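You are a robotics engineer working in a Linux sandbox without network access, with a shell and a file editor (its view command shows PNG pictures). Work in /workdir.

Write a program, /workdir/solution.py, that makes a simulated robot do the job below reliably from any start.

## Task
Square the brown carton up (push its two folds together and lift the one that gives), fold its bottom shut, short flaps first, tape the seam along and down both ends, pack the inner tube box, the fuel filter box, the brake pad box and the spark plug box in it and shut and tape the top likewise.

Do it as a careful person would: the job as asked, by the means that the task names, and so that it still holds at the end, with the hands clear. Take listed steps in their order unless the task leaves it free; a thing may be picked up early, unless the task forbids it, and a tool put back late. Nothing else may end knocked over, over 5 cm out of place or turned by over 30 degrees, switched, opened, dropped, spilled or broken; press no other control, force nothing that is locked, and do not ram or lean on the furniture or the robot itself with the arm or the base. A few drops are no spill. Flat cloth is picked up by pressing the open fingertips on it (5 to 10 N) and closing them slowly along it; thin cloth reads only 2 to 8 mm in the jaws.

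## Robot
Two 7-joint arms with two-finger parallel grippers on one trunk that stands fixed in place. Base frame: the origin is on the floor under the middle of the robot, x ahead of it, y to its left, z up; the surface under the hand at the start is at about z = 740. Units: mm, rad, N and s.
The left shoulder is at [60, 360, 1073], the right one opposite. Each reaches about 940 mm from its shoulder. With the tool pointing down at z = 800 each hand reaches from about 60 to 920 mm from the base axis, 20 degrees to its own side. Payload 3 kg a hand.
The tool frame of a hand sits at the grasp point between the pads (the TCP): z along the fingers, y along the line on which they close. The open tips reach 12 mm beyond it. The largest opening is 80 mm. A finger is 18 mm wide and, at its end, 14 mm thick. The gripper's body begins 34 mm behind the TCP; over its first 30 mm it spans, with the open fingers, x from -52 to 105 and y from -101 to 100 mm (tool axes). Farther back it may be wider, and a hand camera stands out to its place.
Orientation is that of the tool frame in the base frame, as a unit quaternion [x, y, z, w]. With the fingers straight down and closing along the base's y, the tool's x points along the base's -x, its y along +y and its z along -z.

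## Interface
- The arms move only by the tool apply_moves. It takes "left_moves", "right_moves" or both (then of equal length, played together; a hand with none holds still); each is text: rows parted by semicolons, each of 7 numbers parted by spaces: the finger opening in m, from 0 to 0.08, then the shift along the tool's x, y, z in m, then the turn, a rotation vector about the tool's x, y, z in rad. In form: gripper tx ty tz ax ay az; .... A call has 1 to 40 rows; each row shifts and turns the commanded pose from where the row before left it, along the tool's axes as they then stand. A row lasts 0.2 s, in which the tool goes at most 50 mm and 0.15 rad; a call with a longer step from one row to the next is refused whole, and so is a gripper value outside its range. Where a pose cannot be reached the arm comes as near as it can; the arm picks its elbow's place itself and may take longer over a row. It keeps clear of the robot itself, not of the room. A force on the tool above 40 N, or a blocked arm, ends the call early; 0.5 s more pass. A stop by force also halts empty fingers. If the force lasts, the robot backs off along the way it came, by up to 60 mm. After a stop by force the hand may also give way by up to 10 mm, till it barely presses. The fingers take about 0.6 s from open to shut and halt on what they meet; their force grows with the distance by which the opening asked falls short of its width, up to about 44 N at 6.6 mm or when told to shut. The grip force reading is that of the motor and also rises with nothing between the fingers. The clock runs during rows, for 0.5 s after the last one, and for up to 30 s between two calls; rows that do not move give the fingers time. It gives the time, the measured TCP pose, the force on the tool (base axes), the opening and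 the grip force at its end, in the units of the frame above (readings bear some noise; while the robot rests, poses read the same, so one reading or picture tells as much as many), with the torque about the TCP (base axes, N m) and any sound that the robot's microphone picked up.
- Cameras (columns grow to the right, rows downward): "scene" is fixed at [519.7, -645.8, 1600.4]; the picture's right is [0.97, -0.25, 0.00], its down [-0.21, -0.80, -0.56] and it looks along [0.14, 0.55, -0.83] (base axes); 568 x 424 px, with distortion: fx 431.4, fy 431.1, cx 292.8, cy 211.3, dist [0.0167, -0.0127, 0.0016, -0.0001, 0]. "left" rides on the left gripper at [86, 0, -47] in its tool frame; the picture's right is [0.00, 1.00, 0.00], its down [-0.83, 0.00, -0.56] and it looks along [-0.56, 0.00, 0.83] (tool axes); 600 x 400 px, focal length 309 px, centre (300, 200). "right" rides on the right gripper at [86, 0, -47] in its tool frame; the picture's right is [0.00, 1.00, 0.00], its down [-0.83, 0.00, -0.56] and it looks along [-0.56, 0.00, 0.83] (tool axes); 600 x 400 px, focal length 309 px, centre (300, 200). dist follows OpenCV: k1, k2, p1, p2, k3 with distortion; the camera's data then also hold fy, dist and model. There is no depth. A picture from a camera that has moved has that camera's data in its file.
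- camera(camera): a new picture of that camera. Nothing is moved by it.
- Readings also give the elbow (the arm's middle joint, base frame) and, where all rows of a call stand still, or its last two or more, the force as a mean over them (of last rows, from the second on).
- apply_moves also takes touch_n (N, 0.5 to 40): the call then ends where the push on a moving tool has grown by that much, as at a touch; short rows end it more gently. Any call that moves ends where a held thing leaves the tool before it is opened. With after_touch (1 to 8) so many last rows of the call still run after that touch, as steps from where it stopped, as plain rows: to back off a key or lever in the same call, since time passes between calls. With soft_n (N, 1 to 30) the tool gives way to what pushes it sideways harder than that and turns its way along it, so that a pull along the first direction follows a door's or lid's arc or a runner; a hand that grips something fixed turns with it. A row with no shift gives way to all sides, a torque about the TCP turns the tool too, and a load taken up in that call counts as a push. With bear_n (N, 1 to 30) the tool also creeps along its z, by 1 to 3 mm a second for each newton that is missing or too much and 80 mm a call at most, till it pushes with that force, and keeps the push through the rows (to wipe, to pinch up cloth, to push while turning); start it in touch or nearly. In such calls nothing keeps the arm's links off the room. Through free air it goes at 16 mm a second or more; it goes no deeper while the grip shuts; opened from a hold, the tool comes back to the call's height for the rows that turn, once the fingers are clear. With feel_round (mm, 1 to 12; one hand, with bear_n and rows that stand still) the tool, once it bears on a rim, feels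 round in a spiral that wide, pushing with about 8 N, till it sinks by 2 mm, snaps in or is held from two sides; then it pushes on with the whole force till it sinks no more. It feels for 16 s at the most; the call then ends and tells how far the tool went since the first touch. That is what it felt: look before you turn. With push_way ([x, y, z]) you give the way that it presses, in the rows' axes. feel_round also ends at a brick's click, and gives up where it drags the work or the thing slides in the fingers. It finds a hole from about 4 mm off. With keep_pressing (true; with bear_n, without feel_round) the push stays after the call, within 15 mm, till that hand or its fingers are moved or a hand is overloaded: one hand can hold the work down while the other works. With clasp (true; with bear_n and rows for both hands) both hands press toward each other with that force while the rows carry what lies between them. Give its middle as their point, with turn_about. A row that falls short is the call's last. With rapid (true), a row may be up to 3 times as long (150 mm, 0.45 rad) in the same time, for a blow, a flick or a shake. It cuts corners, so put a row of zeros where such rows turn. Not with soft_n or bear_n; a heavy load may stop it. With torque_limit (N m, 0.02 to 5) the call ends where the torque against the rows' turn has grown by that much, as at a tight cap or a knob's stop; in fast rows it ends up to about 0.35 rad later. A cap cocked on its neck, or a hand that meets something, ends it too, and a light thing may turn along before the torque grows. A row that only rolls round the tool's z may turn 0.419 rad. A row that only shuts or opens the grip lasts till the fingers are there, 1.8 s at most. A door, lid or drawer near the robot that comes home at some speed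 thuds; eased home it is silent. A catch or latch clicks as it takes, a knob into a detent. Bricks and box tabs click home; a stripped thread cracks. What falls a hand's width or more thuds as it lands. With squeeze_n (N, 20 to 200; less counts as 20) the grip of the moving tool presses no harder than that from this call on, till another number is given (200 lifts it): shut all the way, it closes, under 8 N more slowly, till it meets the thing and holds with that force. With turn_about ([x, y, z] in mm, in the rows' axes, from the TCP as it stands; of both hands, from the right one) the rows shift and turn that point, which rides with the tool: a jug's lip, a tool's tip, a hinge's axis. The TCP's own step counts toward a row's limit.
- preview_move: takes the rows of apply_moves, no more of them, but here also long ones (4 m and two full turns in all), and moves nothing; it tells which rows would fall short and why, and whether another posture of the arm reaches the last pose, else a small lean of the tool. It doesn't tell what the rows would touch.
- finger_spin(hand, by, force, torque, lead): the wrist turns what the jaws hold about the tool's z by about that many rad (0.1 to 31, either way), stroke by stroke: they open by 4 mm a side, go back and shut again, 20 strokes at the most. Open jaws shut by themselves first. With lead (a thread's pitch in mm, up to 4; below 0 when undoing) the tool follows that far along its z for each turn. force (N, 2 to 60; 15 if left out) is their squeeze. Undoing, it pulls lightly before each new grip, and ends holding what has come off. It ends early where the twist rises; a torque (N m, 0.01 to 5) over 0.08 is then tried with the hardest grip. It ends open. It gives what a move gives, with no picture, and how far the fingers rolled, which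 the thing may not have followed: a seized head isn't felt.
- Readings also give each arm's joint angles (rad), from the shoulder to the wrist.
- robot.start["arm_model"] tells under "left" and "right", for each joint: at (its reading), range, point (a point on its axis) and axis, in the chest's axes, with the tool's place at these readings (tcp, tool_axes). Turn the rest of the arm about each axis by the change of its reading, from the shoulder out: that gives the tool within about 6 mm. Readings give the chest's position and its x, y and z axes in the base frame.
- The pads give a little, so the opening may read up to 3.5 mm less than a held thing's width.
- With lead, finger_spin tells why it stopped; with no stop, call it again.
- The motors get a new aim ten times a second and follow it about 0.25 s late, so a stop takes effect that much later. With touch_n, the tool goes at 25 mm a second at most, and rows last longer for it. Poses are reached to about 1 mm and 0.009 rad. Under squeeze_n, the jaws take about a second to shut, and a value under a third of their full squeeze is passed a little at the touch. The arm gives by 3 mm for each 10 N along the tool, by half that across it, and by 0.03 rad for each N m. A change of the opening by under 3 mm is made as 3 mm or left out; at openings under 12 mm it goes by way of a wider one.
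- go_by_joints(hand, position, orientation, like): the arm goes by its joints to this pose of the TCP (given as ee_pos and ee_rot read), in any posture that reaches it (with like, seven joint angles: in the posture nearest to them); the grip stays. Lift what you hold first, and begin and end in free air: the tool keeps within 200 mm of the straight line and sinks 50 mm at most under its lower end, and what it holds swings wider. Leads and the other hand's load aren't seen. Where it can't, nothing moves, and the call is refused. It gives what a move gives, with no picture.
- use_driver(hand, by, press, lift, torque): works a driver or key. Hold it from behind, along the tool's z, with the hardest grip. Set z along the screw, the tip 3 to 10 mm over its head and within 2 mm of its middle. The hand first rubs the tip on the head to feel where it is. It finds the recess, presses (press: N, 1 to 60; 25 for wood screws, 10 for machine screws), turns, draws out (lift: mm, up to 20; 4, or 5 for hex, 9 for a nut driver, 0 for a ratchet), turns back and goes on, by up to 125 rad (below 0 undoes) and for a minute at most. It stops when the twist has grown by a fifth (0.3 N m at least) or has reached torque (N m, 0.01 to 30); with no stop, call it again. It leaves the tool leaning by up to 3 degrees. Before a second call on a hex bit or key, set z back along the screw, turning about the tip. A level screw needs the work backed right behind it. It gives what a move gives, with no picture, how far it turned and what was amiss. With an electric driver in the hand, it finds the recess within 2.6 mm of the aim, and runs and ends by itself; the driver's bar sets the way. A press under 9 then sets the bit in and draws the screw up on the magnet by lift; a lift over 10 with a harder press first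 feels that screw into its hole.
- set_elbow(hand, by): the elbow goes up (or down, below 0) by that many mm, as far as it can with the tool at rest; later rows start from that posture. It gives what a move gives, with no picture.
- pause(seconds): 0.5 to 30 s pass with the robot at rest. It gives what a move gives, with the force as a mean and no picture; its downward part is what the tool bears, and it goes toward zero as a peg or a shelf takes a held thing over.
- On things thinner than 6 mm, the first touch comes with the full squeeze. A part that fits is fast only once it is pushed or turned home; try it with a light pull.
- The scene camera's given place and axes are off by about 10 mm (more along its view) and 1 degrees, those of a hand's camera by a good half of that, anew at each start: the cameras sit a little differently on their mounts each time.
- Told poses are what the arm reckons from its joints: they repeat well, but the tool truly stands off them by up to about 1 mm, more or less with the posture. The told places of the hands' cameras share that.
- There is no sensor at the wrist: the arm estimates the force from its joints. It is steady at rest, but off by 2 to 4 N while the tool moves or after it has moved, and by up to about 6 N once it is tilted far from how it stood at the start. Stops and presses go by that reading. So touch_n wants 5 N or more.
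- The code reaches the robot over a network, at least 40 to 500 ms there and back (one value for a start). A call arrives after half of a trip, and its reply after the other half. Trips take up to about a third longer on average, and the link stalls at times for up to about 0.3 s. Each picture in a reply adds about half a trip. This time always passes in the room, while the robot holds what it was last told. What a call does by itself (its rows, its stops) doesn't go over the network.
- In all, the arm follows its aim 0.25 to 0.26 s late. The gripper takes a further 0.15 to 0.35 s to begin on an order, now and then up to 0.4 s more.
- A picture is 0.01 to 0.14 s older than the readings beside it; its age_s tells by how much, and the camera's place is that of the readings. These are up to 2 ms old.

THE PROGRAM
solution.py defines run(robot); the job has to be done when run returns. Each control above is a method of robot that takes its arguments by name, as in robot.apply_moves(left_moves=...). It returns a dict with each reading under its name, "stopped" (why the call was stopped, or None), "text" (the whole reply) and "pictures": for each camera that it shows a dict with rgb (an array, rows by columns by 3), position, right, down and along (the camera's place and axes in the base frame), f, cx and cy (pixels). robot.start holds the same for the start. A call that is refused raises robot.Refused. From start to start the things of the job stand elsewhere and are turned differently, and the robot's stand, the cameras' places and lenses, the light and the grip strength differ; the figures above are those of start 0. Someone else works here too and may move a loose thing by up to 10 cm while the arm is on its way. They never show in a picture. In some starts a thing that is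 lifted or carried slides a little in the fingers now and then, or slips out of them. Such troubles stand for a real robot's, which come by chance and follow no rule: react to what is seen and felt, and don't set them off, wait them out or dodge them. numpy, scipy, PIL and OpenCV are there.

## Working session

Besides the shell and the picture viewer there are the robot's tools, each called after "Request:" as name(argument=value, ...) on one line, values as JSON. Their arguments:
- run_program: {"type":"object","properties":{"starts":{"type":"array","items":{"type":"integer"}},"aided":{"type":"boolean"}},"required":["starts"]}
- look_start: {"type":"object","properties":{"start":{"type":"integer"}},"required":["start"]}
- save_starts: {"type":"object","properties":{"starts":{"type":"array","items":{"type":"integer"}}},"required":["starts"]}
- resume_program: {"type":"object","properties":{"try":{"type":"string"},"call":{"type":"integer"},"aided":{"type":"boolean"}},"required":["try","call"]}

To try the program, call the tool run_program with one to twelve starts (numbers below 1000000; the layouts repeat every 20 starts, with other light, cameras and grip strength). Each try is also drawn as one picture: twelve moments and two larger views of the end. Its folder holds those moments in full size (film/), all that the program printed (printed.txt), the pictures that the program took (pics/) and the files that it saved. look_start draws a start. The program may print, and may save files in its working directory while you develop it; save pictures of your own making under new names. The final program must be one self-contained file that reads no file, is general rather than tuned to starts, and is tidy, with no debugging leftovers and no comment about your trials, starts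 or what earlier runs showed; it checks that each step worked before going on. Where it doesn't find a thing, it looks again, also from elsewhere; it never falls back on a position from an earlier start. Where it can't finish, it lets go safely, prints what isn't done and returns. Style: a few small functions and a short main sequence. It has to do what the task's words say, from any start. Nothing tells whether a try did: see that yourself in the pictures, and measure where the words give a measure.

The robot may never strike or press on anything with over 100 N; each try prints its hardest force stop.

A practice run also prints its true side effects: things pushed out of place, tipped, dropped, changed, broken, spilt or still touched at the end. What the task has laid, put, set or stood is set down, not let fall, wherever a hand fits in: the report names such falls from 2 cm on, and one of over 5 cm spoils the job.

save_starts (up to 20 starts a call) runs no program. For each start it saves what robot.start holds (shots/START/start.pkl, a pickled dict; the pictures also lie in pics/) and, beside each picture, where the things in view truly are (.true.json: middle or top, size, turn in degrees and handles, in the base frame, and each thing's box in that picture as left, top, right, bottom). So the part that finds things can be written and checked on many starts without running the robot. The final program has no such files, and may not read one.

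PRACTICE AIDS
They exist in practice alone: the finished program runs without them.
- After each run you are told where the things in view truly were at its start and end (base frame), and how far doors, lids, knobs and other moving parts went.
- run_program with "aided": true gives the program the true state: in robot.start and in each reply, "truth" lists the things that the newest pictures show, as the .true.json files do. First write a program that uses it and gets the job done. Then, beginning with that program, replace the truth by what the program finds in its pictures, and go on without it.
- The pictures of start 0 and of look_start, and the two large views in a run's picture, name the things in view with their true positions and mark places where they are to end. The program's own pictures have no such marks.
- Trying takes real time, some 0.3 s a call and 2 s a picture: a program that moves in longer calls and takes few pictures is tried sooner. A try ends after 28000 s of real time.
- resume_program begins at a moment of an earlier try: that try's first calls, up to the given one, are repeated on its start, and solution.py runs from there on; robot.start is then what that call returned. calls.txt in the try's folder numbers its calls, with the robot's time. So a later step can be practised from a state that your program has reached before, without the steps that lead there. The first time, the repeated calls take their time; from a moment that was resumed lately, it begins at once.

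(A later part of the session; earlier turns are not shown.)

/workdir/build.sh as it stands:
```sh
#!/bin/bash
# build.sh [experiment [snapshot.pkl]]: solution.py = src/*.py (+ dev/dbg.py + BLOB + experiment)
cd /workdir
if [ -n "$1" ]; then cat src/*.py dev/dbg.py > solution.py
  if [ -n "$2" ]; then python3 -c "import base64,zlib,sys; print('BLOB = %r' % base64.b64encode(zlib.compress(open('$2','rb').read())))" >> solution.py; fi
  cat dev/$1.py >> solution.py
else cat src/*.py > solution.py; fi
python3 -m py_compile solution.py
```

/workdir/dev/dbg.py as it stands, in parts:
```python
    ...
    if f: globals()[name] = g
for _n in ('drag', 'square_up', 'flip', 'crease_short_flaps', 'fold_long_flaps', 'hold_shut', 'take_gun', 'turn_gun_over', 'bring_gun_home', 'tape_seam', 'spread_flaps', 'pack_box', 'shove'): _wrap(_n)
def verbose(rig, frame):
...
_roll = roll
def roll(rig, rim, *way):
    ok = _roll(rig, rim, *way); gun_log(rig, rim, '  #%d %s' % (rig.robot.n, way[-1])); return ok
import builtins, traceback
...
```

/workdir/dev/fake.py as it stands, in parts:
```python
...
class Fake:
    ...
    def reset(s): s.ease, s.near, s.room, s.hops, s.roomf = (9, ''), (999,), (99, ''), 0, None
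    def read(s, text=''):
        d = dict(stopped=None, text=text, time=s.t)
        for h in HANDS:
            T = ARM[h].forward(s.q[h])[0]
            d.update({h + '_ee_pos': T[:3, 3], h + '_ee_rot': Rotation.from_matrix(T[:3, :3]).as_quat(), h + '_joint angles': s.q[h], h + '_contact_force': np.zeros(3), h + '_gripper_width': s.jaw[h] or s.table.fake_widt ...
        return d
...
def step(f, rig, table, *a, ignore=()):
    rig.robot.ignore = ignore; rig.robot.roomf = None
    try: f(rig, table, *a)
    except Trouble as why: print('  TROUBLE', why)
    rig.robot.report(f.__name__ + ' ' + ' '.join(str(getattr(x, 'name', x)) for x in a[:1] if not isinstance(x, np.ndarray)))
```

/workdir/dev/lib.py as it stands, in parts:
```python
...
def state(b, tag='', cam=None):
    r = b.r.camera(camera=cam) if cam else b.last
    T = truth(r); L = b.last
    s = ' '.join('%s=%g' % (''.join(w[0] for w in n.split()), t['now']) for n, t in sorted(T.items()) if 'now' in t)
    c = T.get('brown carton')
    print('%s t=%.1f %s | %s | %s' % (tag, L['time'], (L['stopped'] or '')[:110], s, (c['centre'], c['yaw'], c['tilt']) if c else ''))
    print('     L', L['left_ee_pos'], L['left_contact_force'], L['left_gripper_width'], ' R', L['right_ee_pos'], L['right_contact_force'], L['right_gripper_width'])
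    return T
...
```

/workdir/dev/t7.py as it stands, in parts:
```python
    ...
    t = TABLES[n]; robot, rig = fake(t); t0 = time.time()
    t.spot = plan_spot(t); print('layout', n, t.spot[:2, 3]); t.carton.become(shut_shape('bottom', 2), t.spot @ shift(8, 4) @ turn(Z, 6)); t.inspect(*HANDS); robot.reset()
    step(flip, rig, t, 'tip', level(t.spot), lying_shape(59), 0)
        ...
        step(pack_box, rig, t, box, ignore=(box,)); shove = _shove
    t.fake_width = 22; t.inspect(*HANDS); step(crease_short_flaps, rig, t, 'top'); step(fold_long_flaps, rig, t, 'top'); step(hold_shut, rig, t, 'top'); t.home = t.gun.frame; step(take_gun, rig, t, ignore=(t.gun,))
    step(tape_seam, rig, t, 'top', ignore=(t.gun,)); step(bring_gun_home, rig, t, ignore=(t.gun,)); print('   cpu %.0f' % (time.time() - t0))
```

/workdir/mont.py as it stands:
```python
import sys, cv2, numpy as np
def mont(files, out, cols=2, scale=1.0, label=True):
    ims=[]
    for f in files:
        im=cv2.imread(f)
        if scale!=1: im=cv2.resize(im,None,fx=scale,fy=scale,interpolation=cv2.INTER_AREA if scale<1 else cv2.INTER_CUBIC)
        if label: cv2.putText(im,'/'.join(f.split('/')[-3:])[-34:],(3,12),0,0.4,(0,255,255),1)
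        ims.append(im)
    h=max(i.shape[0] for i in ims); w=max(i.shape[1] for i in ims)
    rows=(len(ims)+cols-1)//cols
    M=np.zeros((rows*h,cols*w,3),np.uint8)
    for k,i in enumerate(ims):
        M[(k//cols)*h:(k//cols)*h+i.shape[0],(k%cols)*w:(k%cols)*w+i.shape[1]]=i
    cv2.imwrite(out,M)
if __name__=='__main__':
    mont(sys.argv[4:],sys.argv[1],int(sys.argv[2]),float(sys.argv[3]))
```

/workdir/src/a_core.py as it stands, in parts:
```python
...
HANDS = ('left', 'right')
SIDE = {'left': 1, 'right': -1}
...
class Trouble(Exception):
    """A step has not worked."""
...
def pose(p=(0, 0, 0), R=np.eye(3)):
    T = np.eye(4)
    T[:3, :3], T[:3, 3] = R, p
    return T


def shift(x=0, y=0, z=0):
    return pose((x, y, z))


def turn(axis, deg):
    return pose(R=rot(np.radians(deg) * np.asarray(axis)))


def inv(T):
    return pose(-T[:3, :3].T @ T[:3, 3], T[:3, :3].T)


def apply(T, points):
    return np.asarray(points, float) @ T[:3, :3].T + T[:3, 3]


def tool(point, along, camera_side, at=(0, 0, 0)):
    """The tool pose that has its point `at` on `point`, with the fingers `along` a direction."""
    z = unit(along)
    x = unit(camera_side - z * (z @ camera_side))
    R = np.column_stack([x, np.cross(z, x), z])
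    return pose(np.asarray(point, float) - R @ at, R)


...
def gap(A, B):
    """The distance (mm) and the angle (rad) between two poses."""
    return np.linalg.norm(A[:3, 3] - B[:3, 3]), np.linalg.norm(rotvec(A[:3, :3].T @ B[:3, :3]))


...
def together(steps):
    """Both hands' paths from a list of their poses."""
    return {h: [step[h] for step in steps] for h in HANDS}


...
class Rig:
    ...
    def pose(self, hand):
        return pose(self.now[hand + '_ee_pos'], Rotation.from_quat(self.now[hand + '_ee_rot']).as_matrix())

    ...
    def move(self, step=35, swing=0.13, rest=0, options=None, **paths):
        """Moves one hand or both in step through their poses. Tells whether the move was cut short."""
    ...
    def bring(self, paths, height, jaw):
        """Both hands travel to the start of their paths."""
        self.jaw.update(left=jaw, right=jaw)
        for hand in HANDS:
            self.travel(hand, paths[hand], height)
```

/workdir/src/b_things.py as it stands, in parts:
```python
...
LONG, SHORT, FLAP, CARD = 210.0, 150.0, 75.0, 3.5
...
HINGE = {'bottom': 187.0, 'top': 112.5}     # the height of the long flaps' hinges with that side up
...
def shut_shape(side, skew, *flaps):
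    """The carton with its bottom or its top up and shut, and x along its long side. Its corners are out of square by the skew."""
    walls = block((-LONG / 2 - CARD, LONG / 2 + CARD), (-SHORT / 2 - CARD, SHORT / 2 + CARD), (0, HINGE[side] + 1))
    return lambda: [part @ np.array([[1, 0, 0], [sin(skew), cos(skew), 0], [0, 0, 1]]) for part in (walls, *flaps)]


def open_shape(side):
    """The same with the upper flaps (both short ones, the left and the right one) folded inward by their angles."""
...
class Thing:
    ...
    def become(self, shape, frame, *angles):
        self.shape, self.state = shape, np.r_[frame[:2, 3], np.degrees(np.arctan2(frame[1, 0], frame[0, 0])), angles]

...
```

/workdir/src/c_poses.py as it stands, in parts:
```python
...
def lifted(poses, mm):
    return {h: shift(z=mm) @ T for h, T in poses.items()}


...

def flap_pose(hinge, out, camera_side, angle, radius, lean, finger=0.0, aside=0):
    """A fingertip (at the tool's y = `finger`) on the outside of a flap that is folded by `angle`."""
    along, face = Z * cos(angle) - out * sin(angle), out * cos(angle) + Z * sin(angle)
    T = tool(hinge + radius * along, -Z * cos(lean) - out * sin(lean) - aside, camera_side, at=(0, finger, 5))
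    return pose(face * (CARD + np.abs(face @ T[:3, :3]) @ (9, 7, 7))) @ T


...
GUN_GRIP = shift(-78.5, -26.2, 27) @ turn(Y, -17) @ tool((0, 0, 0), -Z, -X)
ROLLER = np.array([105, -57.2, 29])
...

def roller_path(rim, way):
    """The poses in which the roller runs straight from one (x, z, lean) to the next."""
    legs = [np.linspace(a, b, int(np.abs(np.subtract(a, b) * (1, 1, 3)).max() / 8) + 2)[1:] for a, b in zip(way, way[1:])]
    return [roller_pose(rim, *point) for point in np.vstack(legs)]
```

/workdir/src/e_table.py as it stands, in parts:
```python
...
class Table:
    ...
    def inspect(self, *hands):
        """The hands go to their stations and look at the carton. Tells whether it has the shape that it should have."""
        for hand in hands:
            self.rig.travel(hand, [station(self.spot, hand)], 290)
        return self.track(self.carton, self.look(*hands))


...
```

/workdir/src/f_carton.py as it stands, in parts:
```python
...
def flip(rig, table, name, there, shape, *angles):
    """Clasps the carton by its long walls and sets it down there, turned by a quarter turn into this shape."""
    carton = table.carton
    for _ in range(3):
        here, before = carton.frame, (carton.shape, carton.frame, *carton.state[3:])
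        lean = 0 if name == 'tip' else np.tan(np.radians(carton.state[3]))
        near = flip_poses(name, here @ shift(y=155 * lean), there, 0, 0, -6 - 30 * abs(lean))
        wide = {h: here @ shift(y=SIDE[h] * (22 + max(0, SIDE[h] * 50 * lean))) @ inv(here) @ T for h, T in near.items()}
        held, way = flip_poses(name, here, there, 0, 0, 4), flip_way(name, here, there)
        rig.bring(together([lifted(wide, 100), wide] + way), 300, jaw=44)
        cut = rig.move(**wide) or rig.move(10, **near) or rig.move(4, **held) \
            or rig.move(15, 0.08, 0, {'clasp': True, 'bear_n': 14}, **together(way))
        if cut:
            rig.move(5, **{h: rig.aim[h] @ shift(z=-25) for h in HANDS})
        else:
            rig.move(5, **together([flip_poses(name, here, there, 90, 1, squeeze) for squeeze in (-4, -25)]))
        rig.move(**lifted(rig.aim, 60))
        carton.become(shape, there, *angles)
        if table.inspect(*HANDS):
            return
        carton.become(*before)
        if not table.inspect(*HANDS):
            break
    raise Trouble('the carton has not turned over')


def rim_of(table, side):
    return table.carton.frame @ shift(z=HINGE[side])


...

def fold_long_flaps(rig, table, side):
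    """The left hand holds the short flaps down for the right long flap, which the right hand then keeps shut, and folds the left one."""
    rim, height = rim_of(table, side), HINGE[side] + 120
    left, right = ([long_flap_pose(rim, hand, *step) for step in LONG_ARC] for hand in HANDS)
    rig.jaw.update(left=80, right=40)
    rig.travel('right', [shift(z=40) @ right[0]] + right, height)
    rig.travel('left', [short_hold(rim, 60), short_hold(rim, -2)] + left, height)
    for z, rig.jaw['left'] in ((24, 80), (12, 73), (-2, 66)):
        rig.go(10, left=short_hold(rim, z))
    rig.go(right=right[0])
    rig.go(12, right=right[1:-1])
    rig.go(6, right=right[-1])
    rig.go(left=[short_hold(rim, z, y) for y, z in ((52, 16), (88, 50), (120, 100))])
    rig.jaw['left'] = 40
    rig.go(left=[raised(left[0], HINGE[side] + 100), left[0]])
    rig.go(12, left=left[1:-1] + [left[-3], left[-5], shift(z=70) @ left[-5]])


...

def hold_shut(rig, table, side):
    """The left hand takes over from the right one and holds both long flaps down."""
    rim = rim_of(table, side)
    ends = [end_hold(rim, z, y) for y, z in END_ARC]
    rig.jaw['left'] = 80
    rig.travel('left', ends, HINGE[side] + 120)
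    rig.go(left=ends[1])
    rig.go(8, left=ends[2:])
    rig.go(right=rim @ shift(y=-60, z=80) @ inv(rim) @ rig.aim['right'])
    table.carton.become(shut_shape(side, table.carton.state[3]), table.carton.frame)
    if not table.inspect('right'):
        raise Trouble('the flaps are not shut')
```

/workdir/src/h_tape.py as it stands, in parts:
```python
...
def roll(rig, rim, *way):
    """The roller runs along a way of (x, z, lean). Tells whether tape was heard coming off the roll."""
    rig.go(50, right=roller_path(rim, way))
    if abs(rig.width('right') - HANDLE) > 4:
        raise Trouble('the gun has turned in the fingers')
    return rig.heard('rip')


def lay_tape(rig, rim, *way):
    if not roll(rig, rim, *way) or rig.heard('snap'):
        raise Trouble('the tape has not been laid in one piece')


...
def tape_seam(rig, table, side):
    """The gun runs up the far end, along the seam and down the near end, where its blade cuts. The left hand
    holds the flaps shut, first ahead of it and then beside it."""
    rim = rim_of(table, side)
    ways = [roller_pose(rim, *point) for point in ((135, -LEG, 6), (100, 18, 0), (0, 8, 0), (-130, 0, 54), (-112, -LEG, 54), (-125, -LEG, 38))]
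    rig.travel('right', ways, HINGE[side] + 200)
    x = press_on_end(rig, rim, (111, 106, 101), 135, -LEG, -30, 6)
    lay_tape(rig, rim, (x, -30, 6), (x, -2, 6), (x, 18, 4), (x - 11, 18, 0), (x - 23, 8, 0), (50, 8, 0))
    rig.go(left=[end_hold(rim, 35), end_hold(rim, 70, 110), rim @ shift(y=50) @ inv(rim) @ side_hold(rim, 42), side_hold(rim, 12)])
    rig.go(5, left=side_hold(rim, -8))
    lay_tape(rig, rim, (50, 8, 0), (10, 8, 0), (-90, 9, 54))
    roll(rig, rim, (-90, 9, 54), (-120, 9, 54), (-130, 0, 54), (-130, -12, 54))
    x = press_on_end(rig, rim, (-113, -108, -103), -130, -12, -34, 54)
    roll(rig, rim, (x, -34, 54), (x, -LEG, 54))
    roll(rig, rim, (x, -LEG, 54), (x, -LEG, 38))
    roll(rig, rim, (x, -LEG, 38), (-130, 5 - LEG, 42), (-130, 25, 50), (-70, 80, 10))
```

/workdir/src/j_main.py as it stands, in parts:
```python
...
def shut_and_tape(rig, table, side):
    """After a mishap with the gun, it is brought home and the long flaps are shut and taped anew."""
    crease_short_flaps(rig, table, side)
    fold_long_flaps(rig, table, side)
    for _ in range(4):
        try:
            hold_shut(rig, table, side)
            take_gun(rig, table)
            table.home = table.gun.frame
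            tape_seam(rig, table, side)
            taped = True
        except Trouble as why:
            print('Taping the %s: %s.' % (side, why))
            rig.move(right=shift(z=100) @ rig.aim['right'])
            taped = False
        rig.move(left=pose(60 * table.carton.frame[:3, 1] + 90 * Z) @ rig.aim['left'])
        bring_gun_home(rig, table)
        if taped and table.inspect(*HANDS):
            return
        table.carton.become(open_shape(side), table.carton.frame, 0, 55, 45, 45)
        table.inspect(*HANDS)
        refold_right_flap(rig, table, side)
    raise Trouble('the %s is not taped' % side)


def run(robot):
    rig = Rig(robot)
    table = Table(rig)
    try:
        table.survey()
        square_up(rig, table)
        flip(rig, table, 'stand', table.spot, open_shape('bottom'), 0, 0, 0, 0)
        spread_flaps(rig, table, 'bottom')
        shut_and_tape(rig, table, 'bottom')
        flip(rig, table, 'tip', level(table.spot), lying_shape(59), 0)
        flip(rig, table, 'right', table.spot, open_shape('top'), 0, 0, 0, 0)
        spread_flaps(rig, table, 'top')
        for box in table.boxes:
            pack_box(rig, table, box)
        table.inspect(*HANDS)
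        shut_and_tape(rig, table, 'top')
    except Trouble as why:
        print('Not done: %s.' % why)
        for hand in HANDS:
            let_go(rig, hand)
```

```bash
cd /workdir; python3 - <<'EOF'
def sub(f, a, b):
    s = open(f).read(); assert s.count(a) == 1, (f, a, s.count(a)); open(f, 'w').write(s.replace(a, b))
sub('src/c_poses.py', '''def flap_pose(hinge''', '''def wall_poses(frame, z, gap):
    """Both hands from above, with their fingertips `gap` away from the long walls."""
    return {h: frame @ tool((0, s * (SHORT / 2 + CARD + gap), z), -s * Y - Z, s * Y, at=(-9, 0, 12)) for h, s in SIDE.items()}


def flap_pose(hinge''')
sub('src/c_poses.py', '''def roller_path(rim, way):
    """The poses in which the roller runs straight from one (x, z, lean) to the next."""
    legs = [np.linspace(a, b, int(np.abs(np.subtract(a, b) * (1, 1, 3)).max() / 8) + 2)[1:] for a, b in zip(way, way[1:])]''',
'''def roller_path(rim, way, step):
    """The poses in which the roller runs straight from one (x, z, lean) to the next."""
    legs = [np.linspace(a, b, int(np.abs(np.subtract(a, b) * (1, 1, 3)).max() / step) + 2)[1:] for a, b in zip(way, way[1:])]''')
sub('src/h_tape.py', '''def roll(rig, rim, *way):''', '''def roll(rig, rim, *way, step=8):''')
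sub('src/h_tape.py', '''roller_path(rim, way))''', '''roller_path(rim, way, step))''')
sub('src/h_tape.py', '''def lay_tape(rig, rim, *way):
    if not roll(rig, rim, *way) or''', '''def lay_tape(rig, rim, *way, step=8):
    if not roll(rig, rim, *way, step=step) or''')
sub('src/h_tape.py', '''    lay_tape(rig, rim, (x, -30, 6), (x, -2, 6), (x, 18, 4), (x - 11, 18, 0), (x - 23, 8, 0), (50, 8, 0))
''', '''    edge = apply(inv(rim) @ rig.pose('right') @ inv(GUN_GRIP), ROLLER)[0] - 17
    lay_tape(rig, rim, (x, -30, 6), (x, -2, 6), (x, 18, 4), (edge, 19, 0), (edge, 9, 0), (edge - 10, 9, 0), step=3)
    lay_tape(rig, rim, (edge - 10, 9, 0), (50, 9, 0))
''')
sub('src/h_tape.py', "(50, 8, 0), (10, 8, 0), (-90, 9, 54))", "(50, 9, 0), (10, 9, 0), (-90, 9, 54))")
sub('src/h_tape.py', "(0, 8, 0)", "(0, 9, 0)")
sub('src/f_carton.py', '''def rim_of(table, side):''', '''def straighten(rig, table, side, there):
    """Both hands slide the standing carton between them, until it stands there."""
    carton, z = table.carton, HINGE[side] - 55
    for _ in range(3):
        mm, rad = gap(carton.frame, there)
        if mm < 15 and rad < 0.07:
            return
        wide = wall_poses(carton.frame, z, 15)
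        way = [wall_poses(frame, z, gap) for frame, gap in ((carton.frame, -1), (there, -1), (there, 15))]
        rig.bring(together([lifted(wide, 80), wide] + way), HINGE[side] + 110, jaw=80)
        if not rig.move(**wide):
            rig.move(5, 0.03, **together(way))
        rig.move(**lifted(rig.aim, 80))
        carton.state[:3] = state_of(there)
        table.check_carton()


def rim_of(table, side):''')
sub('src/f_carton.py', '''def hold_shut(rig, table, side):''', '''def hold_shut(rig, table, side, skew):''')
sub('src/f_carton.py', '''shut_shape(side, table.carton.state[3])''', '''shut_shape(side, skew)''')
sub('src/f_carton.py', '''        carton.state[:3] = state_of(there)
        table.check_carton()
''', '''        carton.become(carton.shape, there, *carton.state[3:])
        if not table.inspect(*HANDS):
            raise Trouble('cannot find the carton')
''')
sub('src/f_carton.py', "wall_poses(frame, z, gap) for frame, gap in", "wall_poses(frame, z, mm) for frame, mm in")
sub('src/j_main.py', '''    fold_long_flaps(rig, table, side)
    for _ in range(4):
        try:
            hold_shut(rig, table, side)''', '''    skew = table.carton.state[3]
    fold_long_flaps(rig, table, side)
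    for _ in range(4):
        try:
            hold_shut(rig, table, side, skew)''')
sub('src/j_main.py', '''        if taped and table.inspect(*HANDS):
            return
        table.carton.become(open_shape(side), table.carton.frame, 0, 55, 45, 45)
        table.inspect(*HANDS)
''', '''        if not table.inspect(*HANDS):
            table.carton.become(open_shape(side), table.carton.frame, skew, 55, 45, 45)
            table.inspect(*HANDS)
        elif taped:
            return
''')
sub('src/j_main.py', '''        flip(rig, table, 'tip',''', '''        straighten(rig, table, 'bottom', table.spot @ turn(Z, -6))
        flip(rig, table, 'tip',''')
sub('dev/dbg.py', '''def roll(rig, rim, *way):
    ok = _roll(rig, rim, *way);''', '''def roll(rig, rim, *way, **k):
    ok = _roll(rig, rim, *way, **k);''')
sub('dev/dbg.py', "'hold_shut', ", "'hold_shut', 'straighten', ")
sub('dev/dbg.py', "(rig.robot.n, way[-1])", "(rig.robot.n, np.round(way[-1]))")
sub('dev/t7.py', "step(hold_shut, rig, t, 'top')", "step(hold_shut, rig, t, 'top', 2)")
sub('dev/t7.py', "t.spot @ shift(8, 4) @ turn(Z, 6)); t.inspect(*HANDS); robot.reset()", "t.spot @ shift(10, 12) @ turn(Z, 13)); t.inspect(*HANDS); robot.reset()\n    step(straighten, rig, t, 'bottom', t.spot @ turn(Z, -6))")
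EOF
./build.sh && (python3 dev/t7.py q 0 2 4 6 8 10 12 14 16 18 > /tmp/a.txt 2>&1 & python3 dev/t7.py q 1 3 5 7 9 11 13 15 17 19 > /tmp/b.txt 2>&1; wait; cat /tmp/a.txt /tmp/b.txt | grep -v cpu)
```

```text
layout 0 [ 550.   -201.18]
     shove spark plug box [-6.08 34.47]
layout 2 [ 510.   -221.14]
  !! crease_short_flaps top     t=234 ease (0.03, 'r94') near (34, 'hand', 'hand', 95) room (2, 'l92') hops 1
  !! take_gun                   t=281 ease (0.35, 'r117') near (11, 'hand', 'fore', 121) room (25, 'r117') hops 0
  !! tape_seam top              t=324 ease (0.06, 'r129') near (51, 'hand', 'hand', 126) room (2, 'r122') hops 0
layout 4 [ 550.   -201.18]
layout 6 [ 590.   -163.57]
     shove brake pad box [50.  0.]
layout 8 [ 550.   -201.18]
     shove spark plug box [25.  43.3]
layout 10 [ 540.   -209.76]
     shove inner tube box [-75.18  27.36]
layout 12 [ 550.   -201.18]
layout 14 [ 580.   -187.38]
     shove inner tube box [61.08 22.23]
     shove fuel filter box [10.   17.32]
     shove spark plug box [47.5  82.27]
layout 16 [ 530.   -230.87]
     shove spark plug box [ 6.08 34.47]
layout 18 [ 500.   -241.19]
     shove inner tube box [25.  43.3]
     shove spark plug box [10.   17.32]
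  !! crease_short_flaps top     t=258 ease (0.01, 'r108') near (34, 'hand', 'hand', 109) room (25, 'l104') hops 1
layout 1 [ 550.   -201.18]
layout 3 [ 520.   -251.25]
     shove fuel filter box [20.  0.]
     shove brake pad box [18.79  6.84]
layout 5 [ 540.   -169.93]
  !! crease_short_flaps top     t=226 ease (0.16, 'r90') near (34, 'hand', 'hand', 91) room (1, 'l88') hops 1
  !! tape_seam top              t=316 ease (0.07, 'r125') near (51, 'hand', 'hand', 122) room (3, 'r118') hops 0
layout 7 [ 570.   -183.07]
layout 9 [ 550.   -201.18]
     shove spark plug box [46.98 17.1 ]
  !! tape_seam top              t=331 ease (0.14, 'r130') near (51, 'hand', 'hand', 127) room (3, 'r123') hops 0
layout 11 [ 490.   -248.38]
  !! straighten bottom          t= 37 ease (0.01, 'l13') near (152, 'hand', 'hand', 11) room (25, 'l10') hops 2
     shove spark plug box [17.5  30.31]
  !! crease_short_flaps top     t=257 ease (0.0, 'r105') near (34, 'hand', 'hand', 106) room (25, 'l101') hops 1
layout 13 [ 600.   -153.25]
     shove fuel filter box [-26.81  22.5 ]
layout 15 [ 490.   -223.72]
  !! straighten bottom          t= 37 ease (0.03, 'l13') near (152, 'hand', 'hand', 11) room (1, 'l10') hops 2
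  !! pack_box brake pad box     t=191 ease (-0.01, 'l75') near (26, 'hand', 'fore', 78) room (25, 'l70') hops 1
     shove spark plug box [20.  0.]
  !! pack_box spark plug box    t=225 ease (0.11, 'l89') near (89, 'wrist', 'fore', 80) room (1, 'l81') hops 2
  !! crease_short_flaps top     t=251 ease (0.01, 'r101') near (34, 'hand', 'hand', 102) room (1, 'r101') hops 1
  !! fold_long_flaps top        t=281 ease (0.48, 'l119') near (14, 'hand', 'hand', 117) room (0, 'l120') hops 1
  !! hold_shut top              t=292 ease (0.39, 'l123') near (7, 'hand', 'hand', 123) room (1, 'l121') hops 0
  !! tape_seam top              t=345 ease (-0.0, 'r138') near (51, 'hand', 'hand', 135) room (1, 'l135') hops 0
layout 17 [ 550.   -201.18]
layout 19 [ 550.   -201.18]
  !! crease_short_flaps top     t=231 ease (0.18, 'r92') near (34, 'hand', 'hand', 93) room (3, 'l90') hops 1
  !! tape_seam top              t=321 ease (0.15, 'r127') near (51, 'hand', 'hand', 124) room (3, 'r120') hops 0
```

```bash
cd /workdir; sed -n '/== flip tip/,$p' runs/083_start38/log.txt | grep -v 'heard: [rs]' | cut -c1-180; ls runs/083_start38/pics | tail -12
```

```text
== flip tip done at call 240 t=486
  #258 t=528 see carton True 0.98 was [ 500.  -241.2   20. ] is [ 500.3 -243.2   18.8   -3.1    0.9   -5.9   -1.1] true [ 500. -241.   19.] bbf=90 fbf=90 lbf=90 lw=88 rbf=90
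== flip right done at call 258 t=528
  #267 t=545 see carton True 0.97 was [ 500.3 -243.2   18.8] is [ 500.8 -244.4   18.4   -2.8    0.2  -53.   -53.5] true [ 500.5 -243.5   19. ] bbf=90 btf=-56 fbf=90 ftf=-56 lw=88 r
== spread_flaps top done at call 267 t=545
  #269 t=551 see inner True 0.94 was [657.1 -49.3   0.3] is [684.7  44.1   4.8] true [686.  43.   5.  22.   0.] 
== shove left done at call 269 t=551
  #271 t=554 see inner True 0.95 was [684.7  44.1   4.8] is [685.3  43.4   4.5] true [686.  43.   5.  22.   0.] 
  #279 t=570 see inner True 0.91 was [ 501.5 -268.4   18.4] is [ 503.  -275.2   17.8] true [ 503. -275.   18.   29.    0.] 
== pack_box inner tube box done at call 279 t=570
  #283 t=578 see fuel True 0.93 was [574.5  86.8 -89.9] is [576.3  87.9 -90.3] true [575.  87. -90.  20.   0.] 
  #293 t=598 see fuel True 0.71 was [ 471.  -225.9   18.4] is [ 465.7 -221.    14.3] true [ 465. -220.   15.   27.    5.] 
== pack_box fuel filter box done at call 293 t=598
  #295 t=602 see brake True 0.94 was [456.2  28.  -13.2] is [457.2  29.4 -13.1] true [457.  29. -13.  11.   0.] 
  #305 t=621 see brake True 0.80 was [ 496.4 -269.1   18.4] is [ 496.8 -273.9   17.9] true [ 497. -273.   18.   62.    0.] 
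== pack_box brake pad box done at call 305 t=621
  #309 t=629 see spark True 0.93 was [535.1 -64.3  13.7] is [536.9 -64.   13.6] true [ 536.  -63. -166.   13.    0.] 
  #319 t=649 see spark True 0.78 was [ 492.2 -215.7   18.4] is [ 503.8 -219.    19.9] true [ 503. -217.   16.   57.    5.] 
== pack_box spark plug box done at call 319 t=649
  #323 t=654 see carton True 0.95 was [ 500.8 -244.4   18.4] is [ 499.9 -249.3   17.6   -3.     0.   -49.9  -53.2] true [ 499.5 -247.5   18. ] bbf=90 btf=-56 fbf=90 ftf=-56 lw=88 r
  #334 t=675 see carton True 0.98 was [ 499.9 -249.3   17.6] is [ 500.2 -246.6   19.6   -1.4   56.7  -52.5  -53.8] true [ 500.5 -246.5   19. ] bbf=90 btf=-56 fbf=90 ftf=-56 ltf=58 
== crease_short_flaps top done at call 334 t=675
== fold_long_flaps top done at call 345 t=705
  #351 t=716 see carton True 0.95 was [ 500.2 -246.6   19.6] is [ 498.9 -245.5   20.4] true [ 500.  -245.5   20. ] bbf=90 btf=90 fbf=90 ftf=90 lbf=90 ltf=90 lw=87 rbf=90 rtf=90
== hold_shut top done at call 351 t=716
  #353 t=721 see tape True 0.81 was [ 642.6 -590.6   -1.6] is [ 642.1 -591.    -1.6] true [ 607. -597.   -2.   29.    0.] 
== take_gun  done at call 357 t=728
  #359 (111, -30, 6) tw 1.4 piv 0.9 c[ 2.   2.7 -1.3] w22.5 [ 2.8 -2.5 -4.7] 90 90 [-2.5 76.2]  rip hh75
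  #361 (50, 8, 0) tw -0.8 piv 0.5 c[ 4.   0.1 -1. ] w22.0 [ 4.9 -3.3 16.8] 90 90 [-2.5 76.2]  rip, rip, rip wh69
  #365 (-90, 9, 54) tw 1.2 piv -0.0 c[ 2.8  1.7 -0.2] w22.7 [-0.2 -3.2  0.4] 90 90 [-2.5 76.2]  rip, rip, rip, rip 
  #367 (-130, -12, 54) tw -2.1 piv 0.2 c[ 4.3 -1.1  0. ] w22.3 [ 0.8 -2.  -5. ] 90 90 [-2.5 76.2]  rip 
  #369 (-113, -34, 54) tw -3.4 piv 0.3 c[ 5.4 -1.7 -0.8] w22.9 [-4.8 -3.7 -3.2] 90 90 [-2.5 76.2]  rip 
  #371 (-113, -52.0, 54) tw -3.2 piv 0.1 c[ 4.9 -2.  -0.6] w22.9 [-4.7 -4.1 -3.3] 90 90 [-2.5 76.2]  snap, rip 
  #373 (-113, -52.0, 38) tw -3.8 piv 0.6 c[ 5.6 -1.9 -0.8] w22.9 [-5.3 -3.8 -2.8] 90 90 [-1.6 75.8]  snap 
  #375 (-70, 80, 10) tw -1.6 piv 0.2 c[ 4.2 -0.1 -0.3] w22.1 [-0.8 -2.2 -5.1] 90 90 [-1.6 75.8]  
== tape_seam top done at call 376 t=767
  #383 t=779 see tape True 0.82 was [ 642.1 -591.    -1.6] is [ 641.5 -594.6   -2.4] true [ 607. -600.   -2.   29.    0.] 
== bring_gun_home  done at call 383 t=779
  #393 t=800 see carton True 0.96 was [ 498.9 -245.5   20.4] is [ 500.  -246.4   21. ] true [ 500.5 -244.    21. ] btf=90 fbf=90 ftf=90 ltf=90 lw=87 rtf=90
end t=802 btf=90 fbf=90 ftf=90 ltf=90 lw=87 rtf=90
429_right.json
429_right.png
433_left.json
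433_left.png
435_left.json
435_left.png
438_left.json
438_left.png
439_right.json
439_right.png
440_scene.json
440_scene.png
```

```bash
cd /workdir; P=runs/083_start38/pics; python3 mont.py v/a.png 2 1 $P/433_left.png $P/435_left.png $P/438_left.png $P/439_right.png
```

```text
(no output)
```

View /workdir/v/a.png

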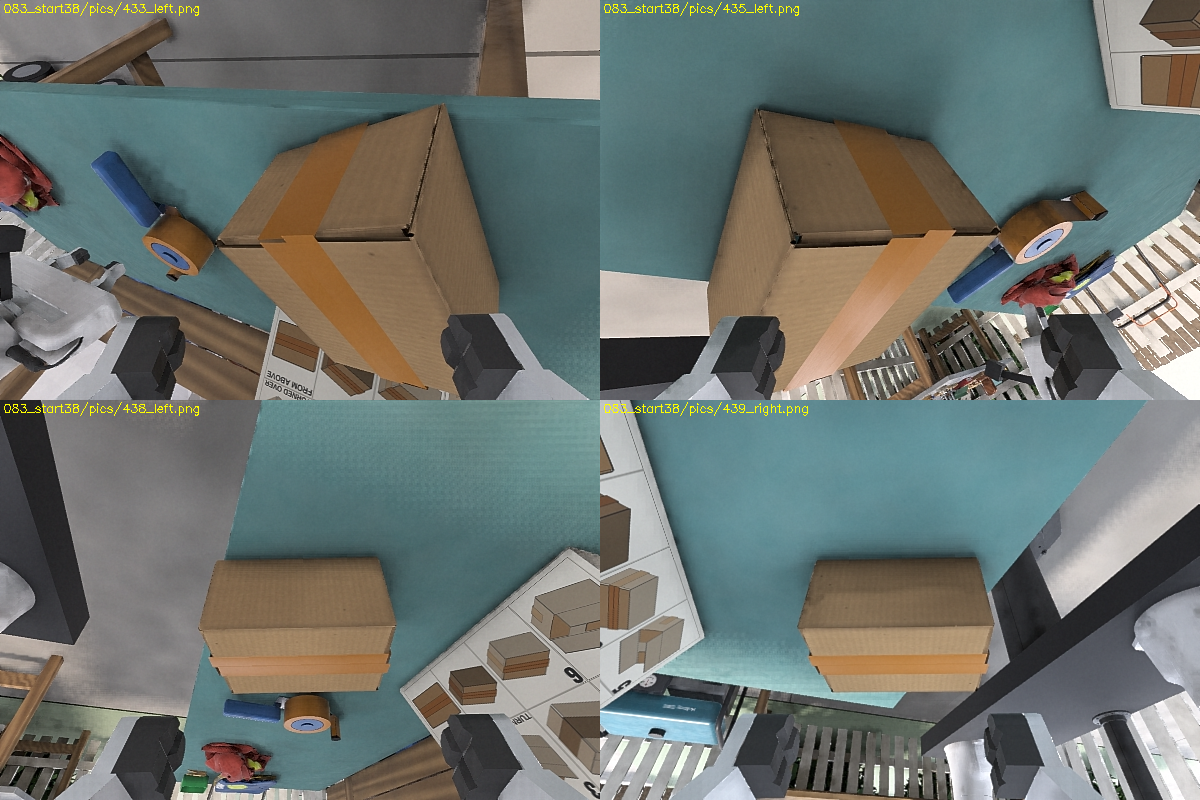

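```bash
cd /workdir
./build.sh full
```

```text
(no output)
```

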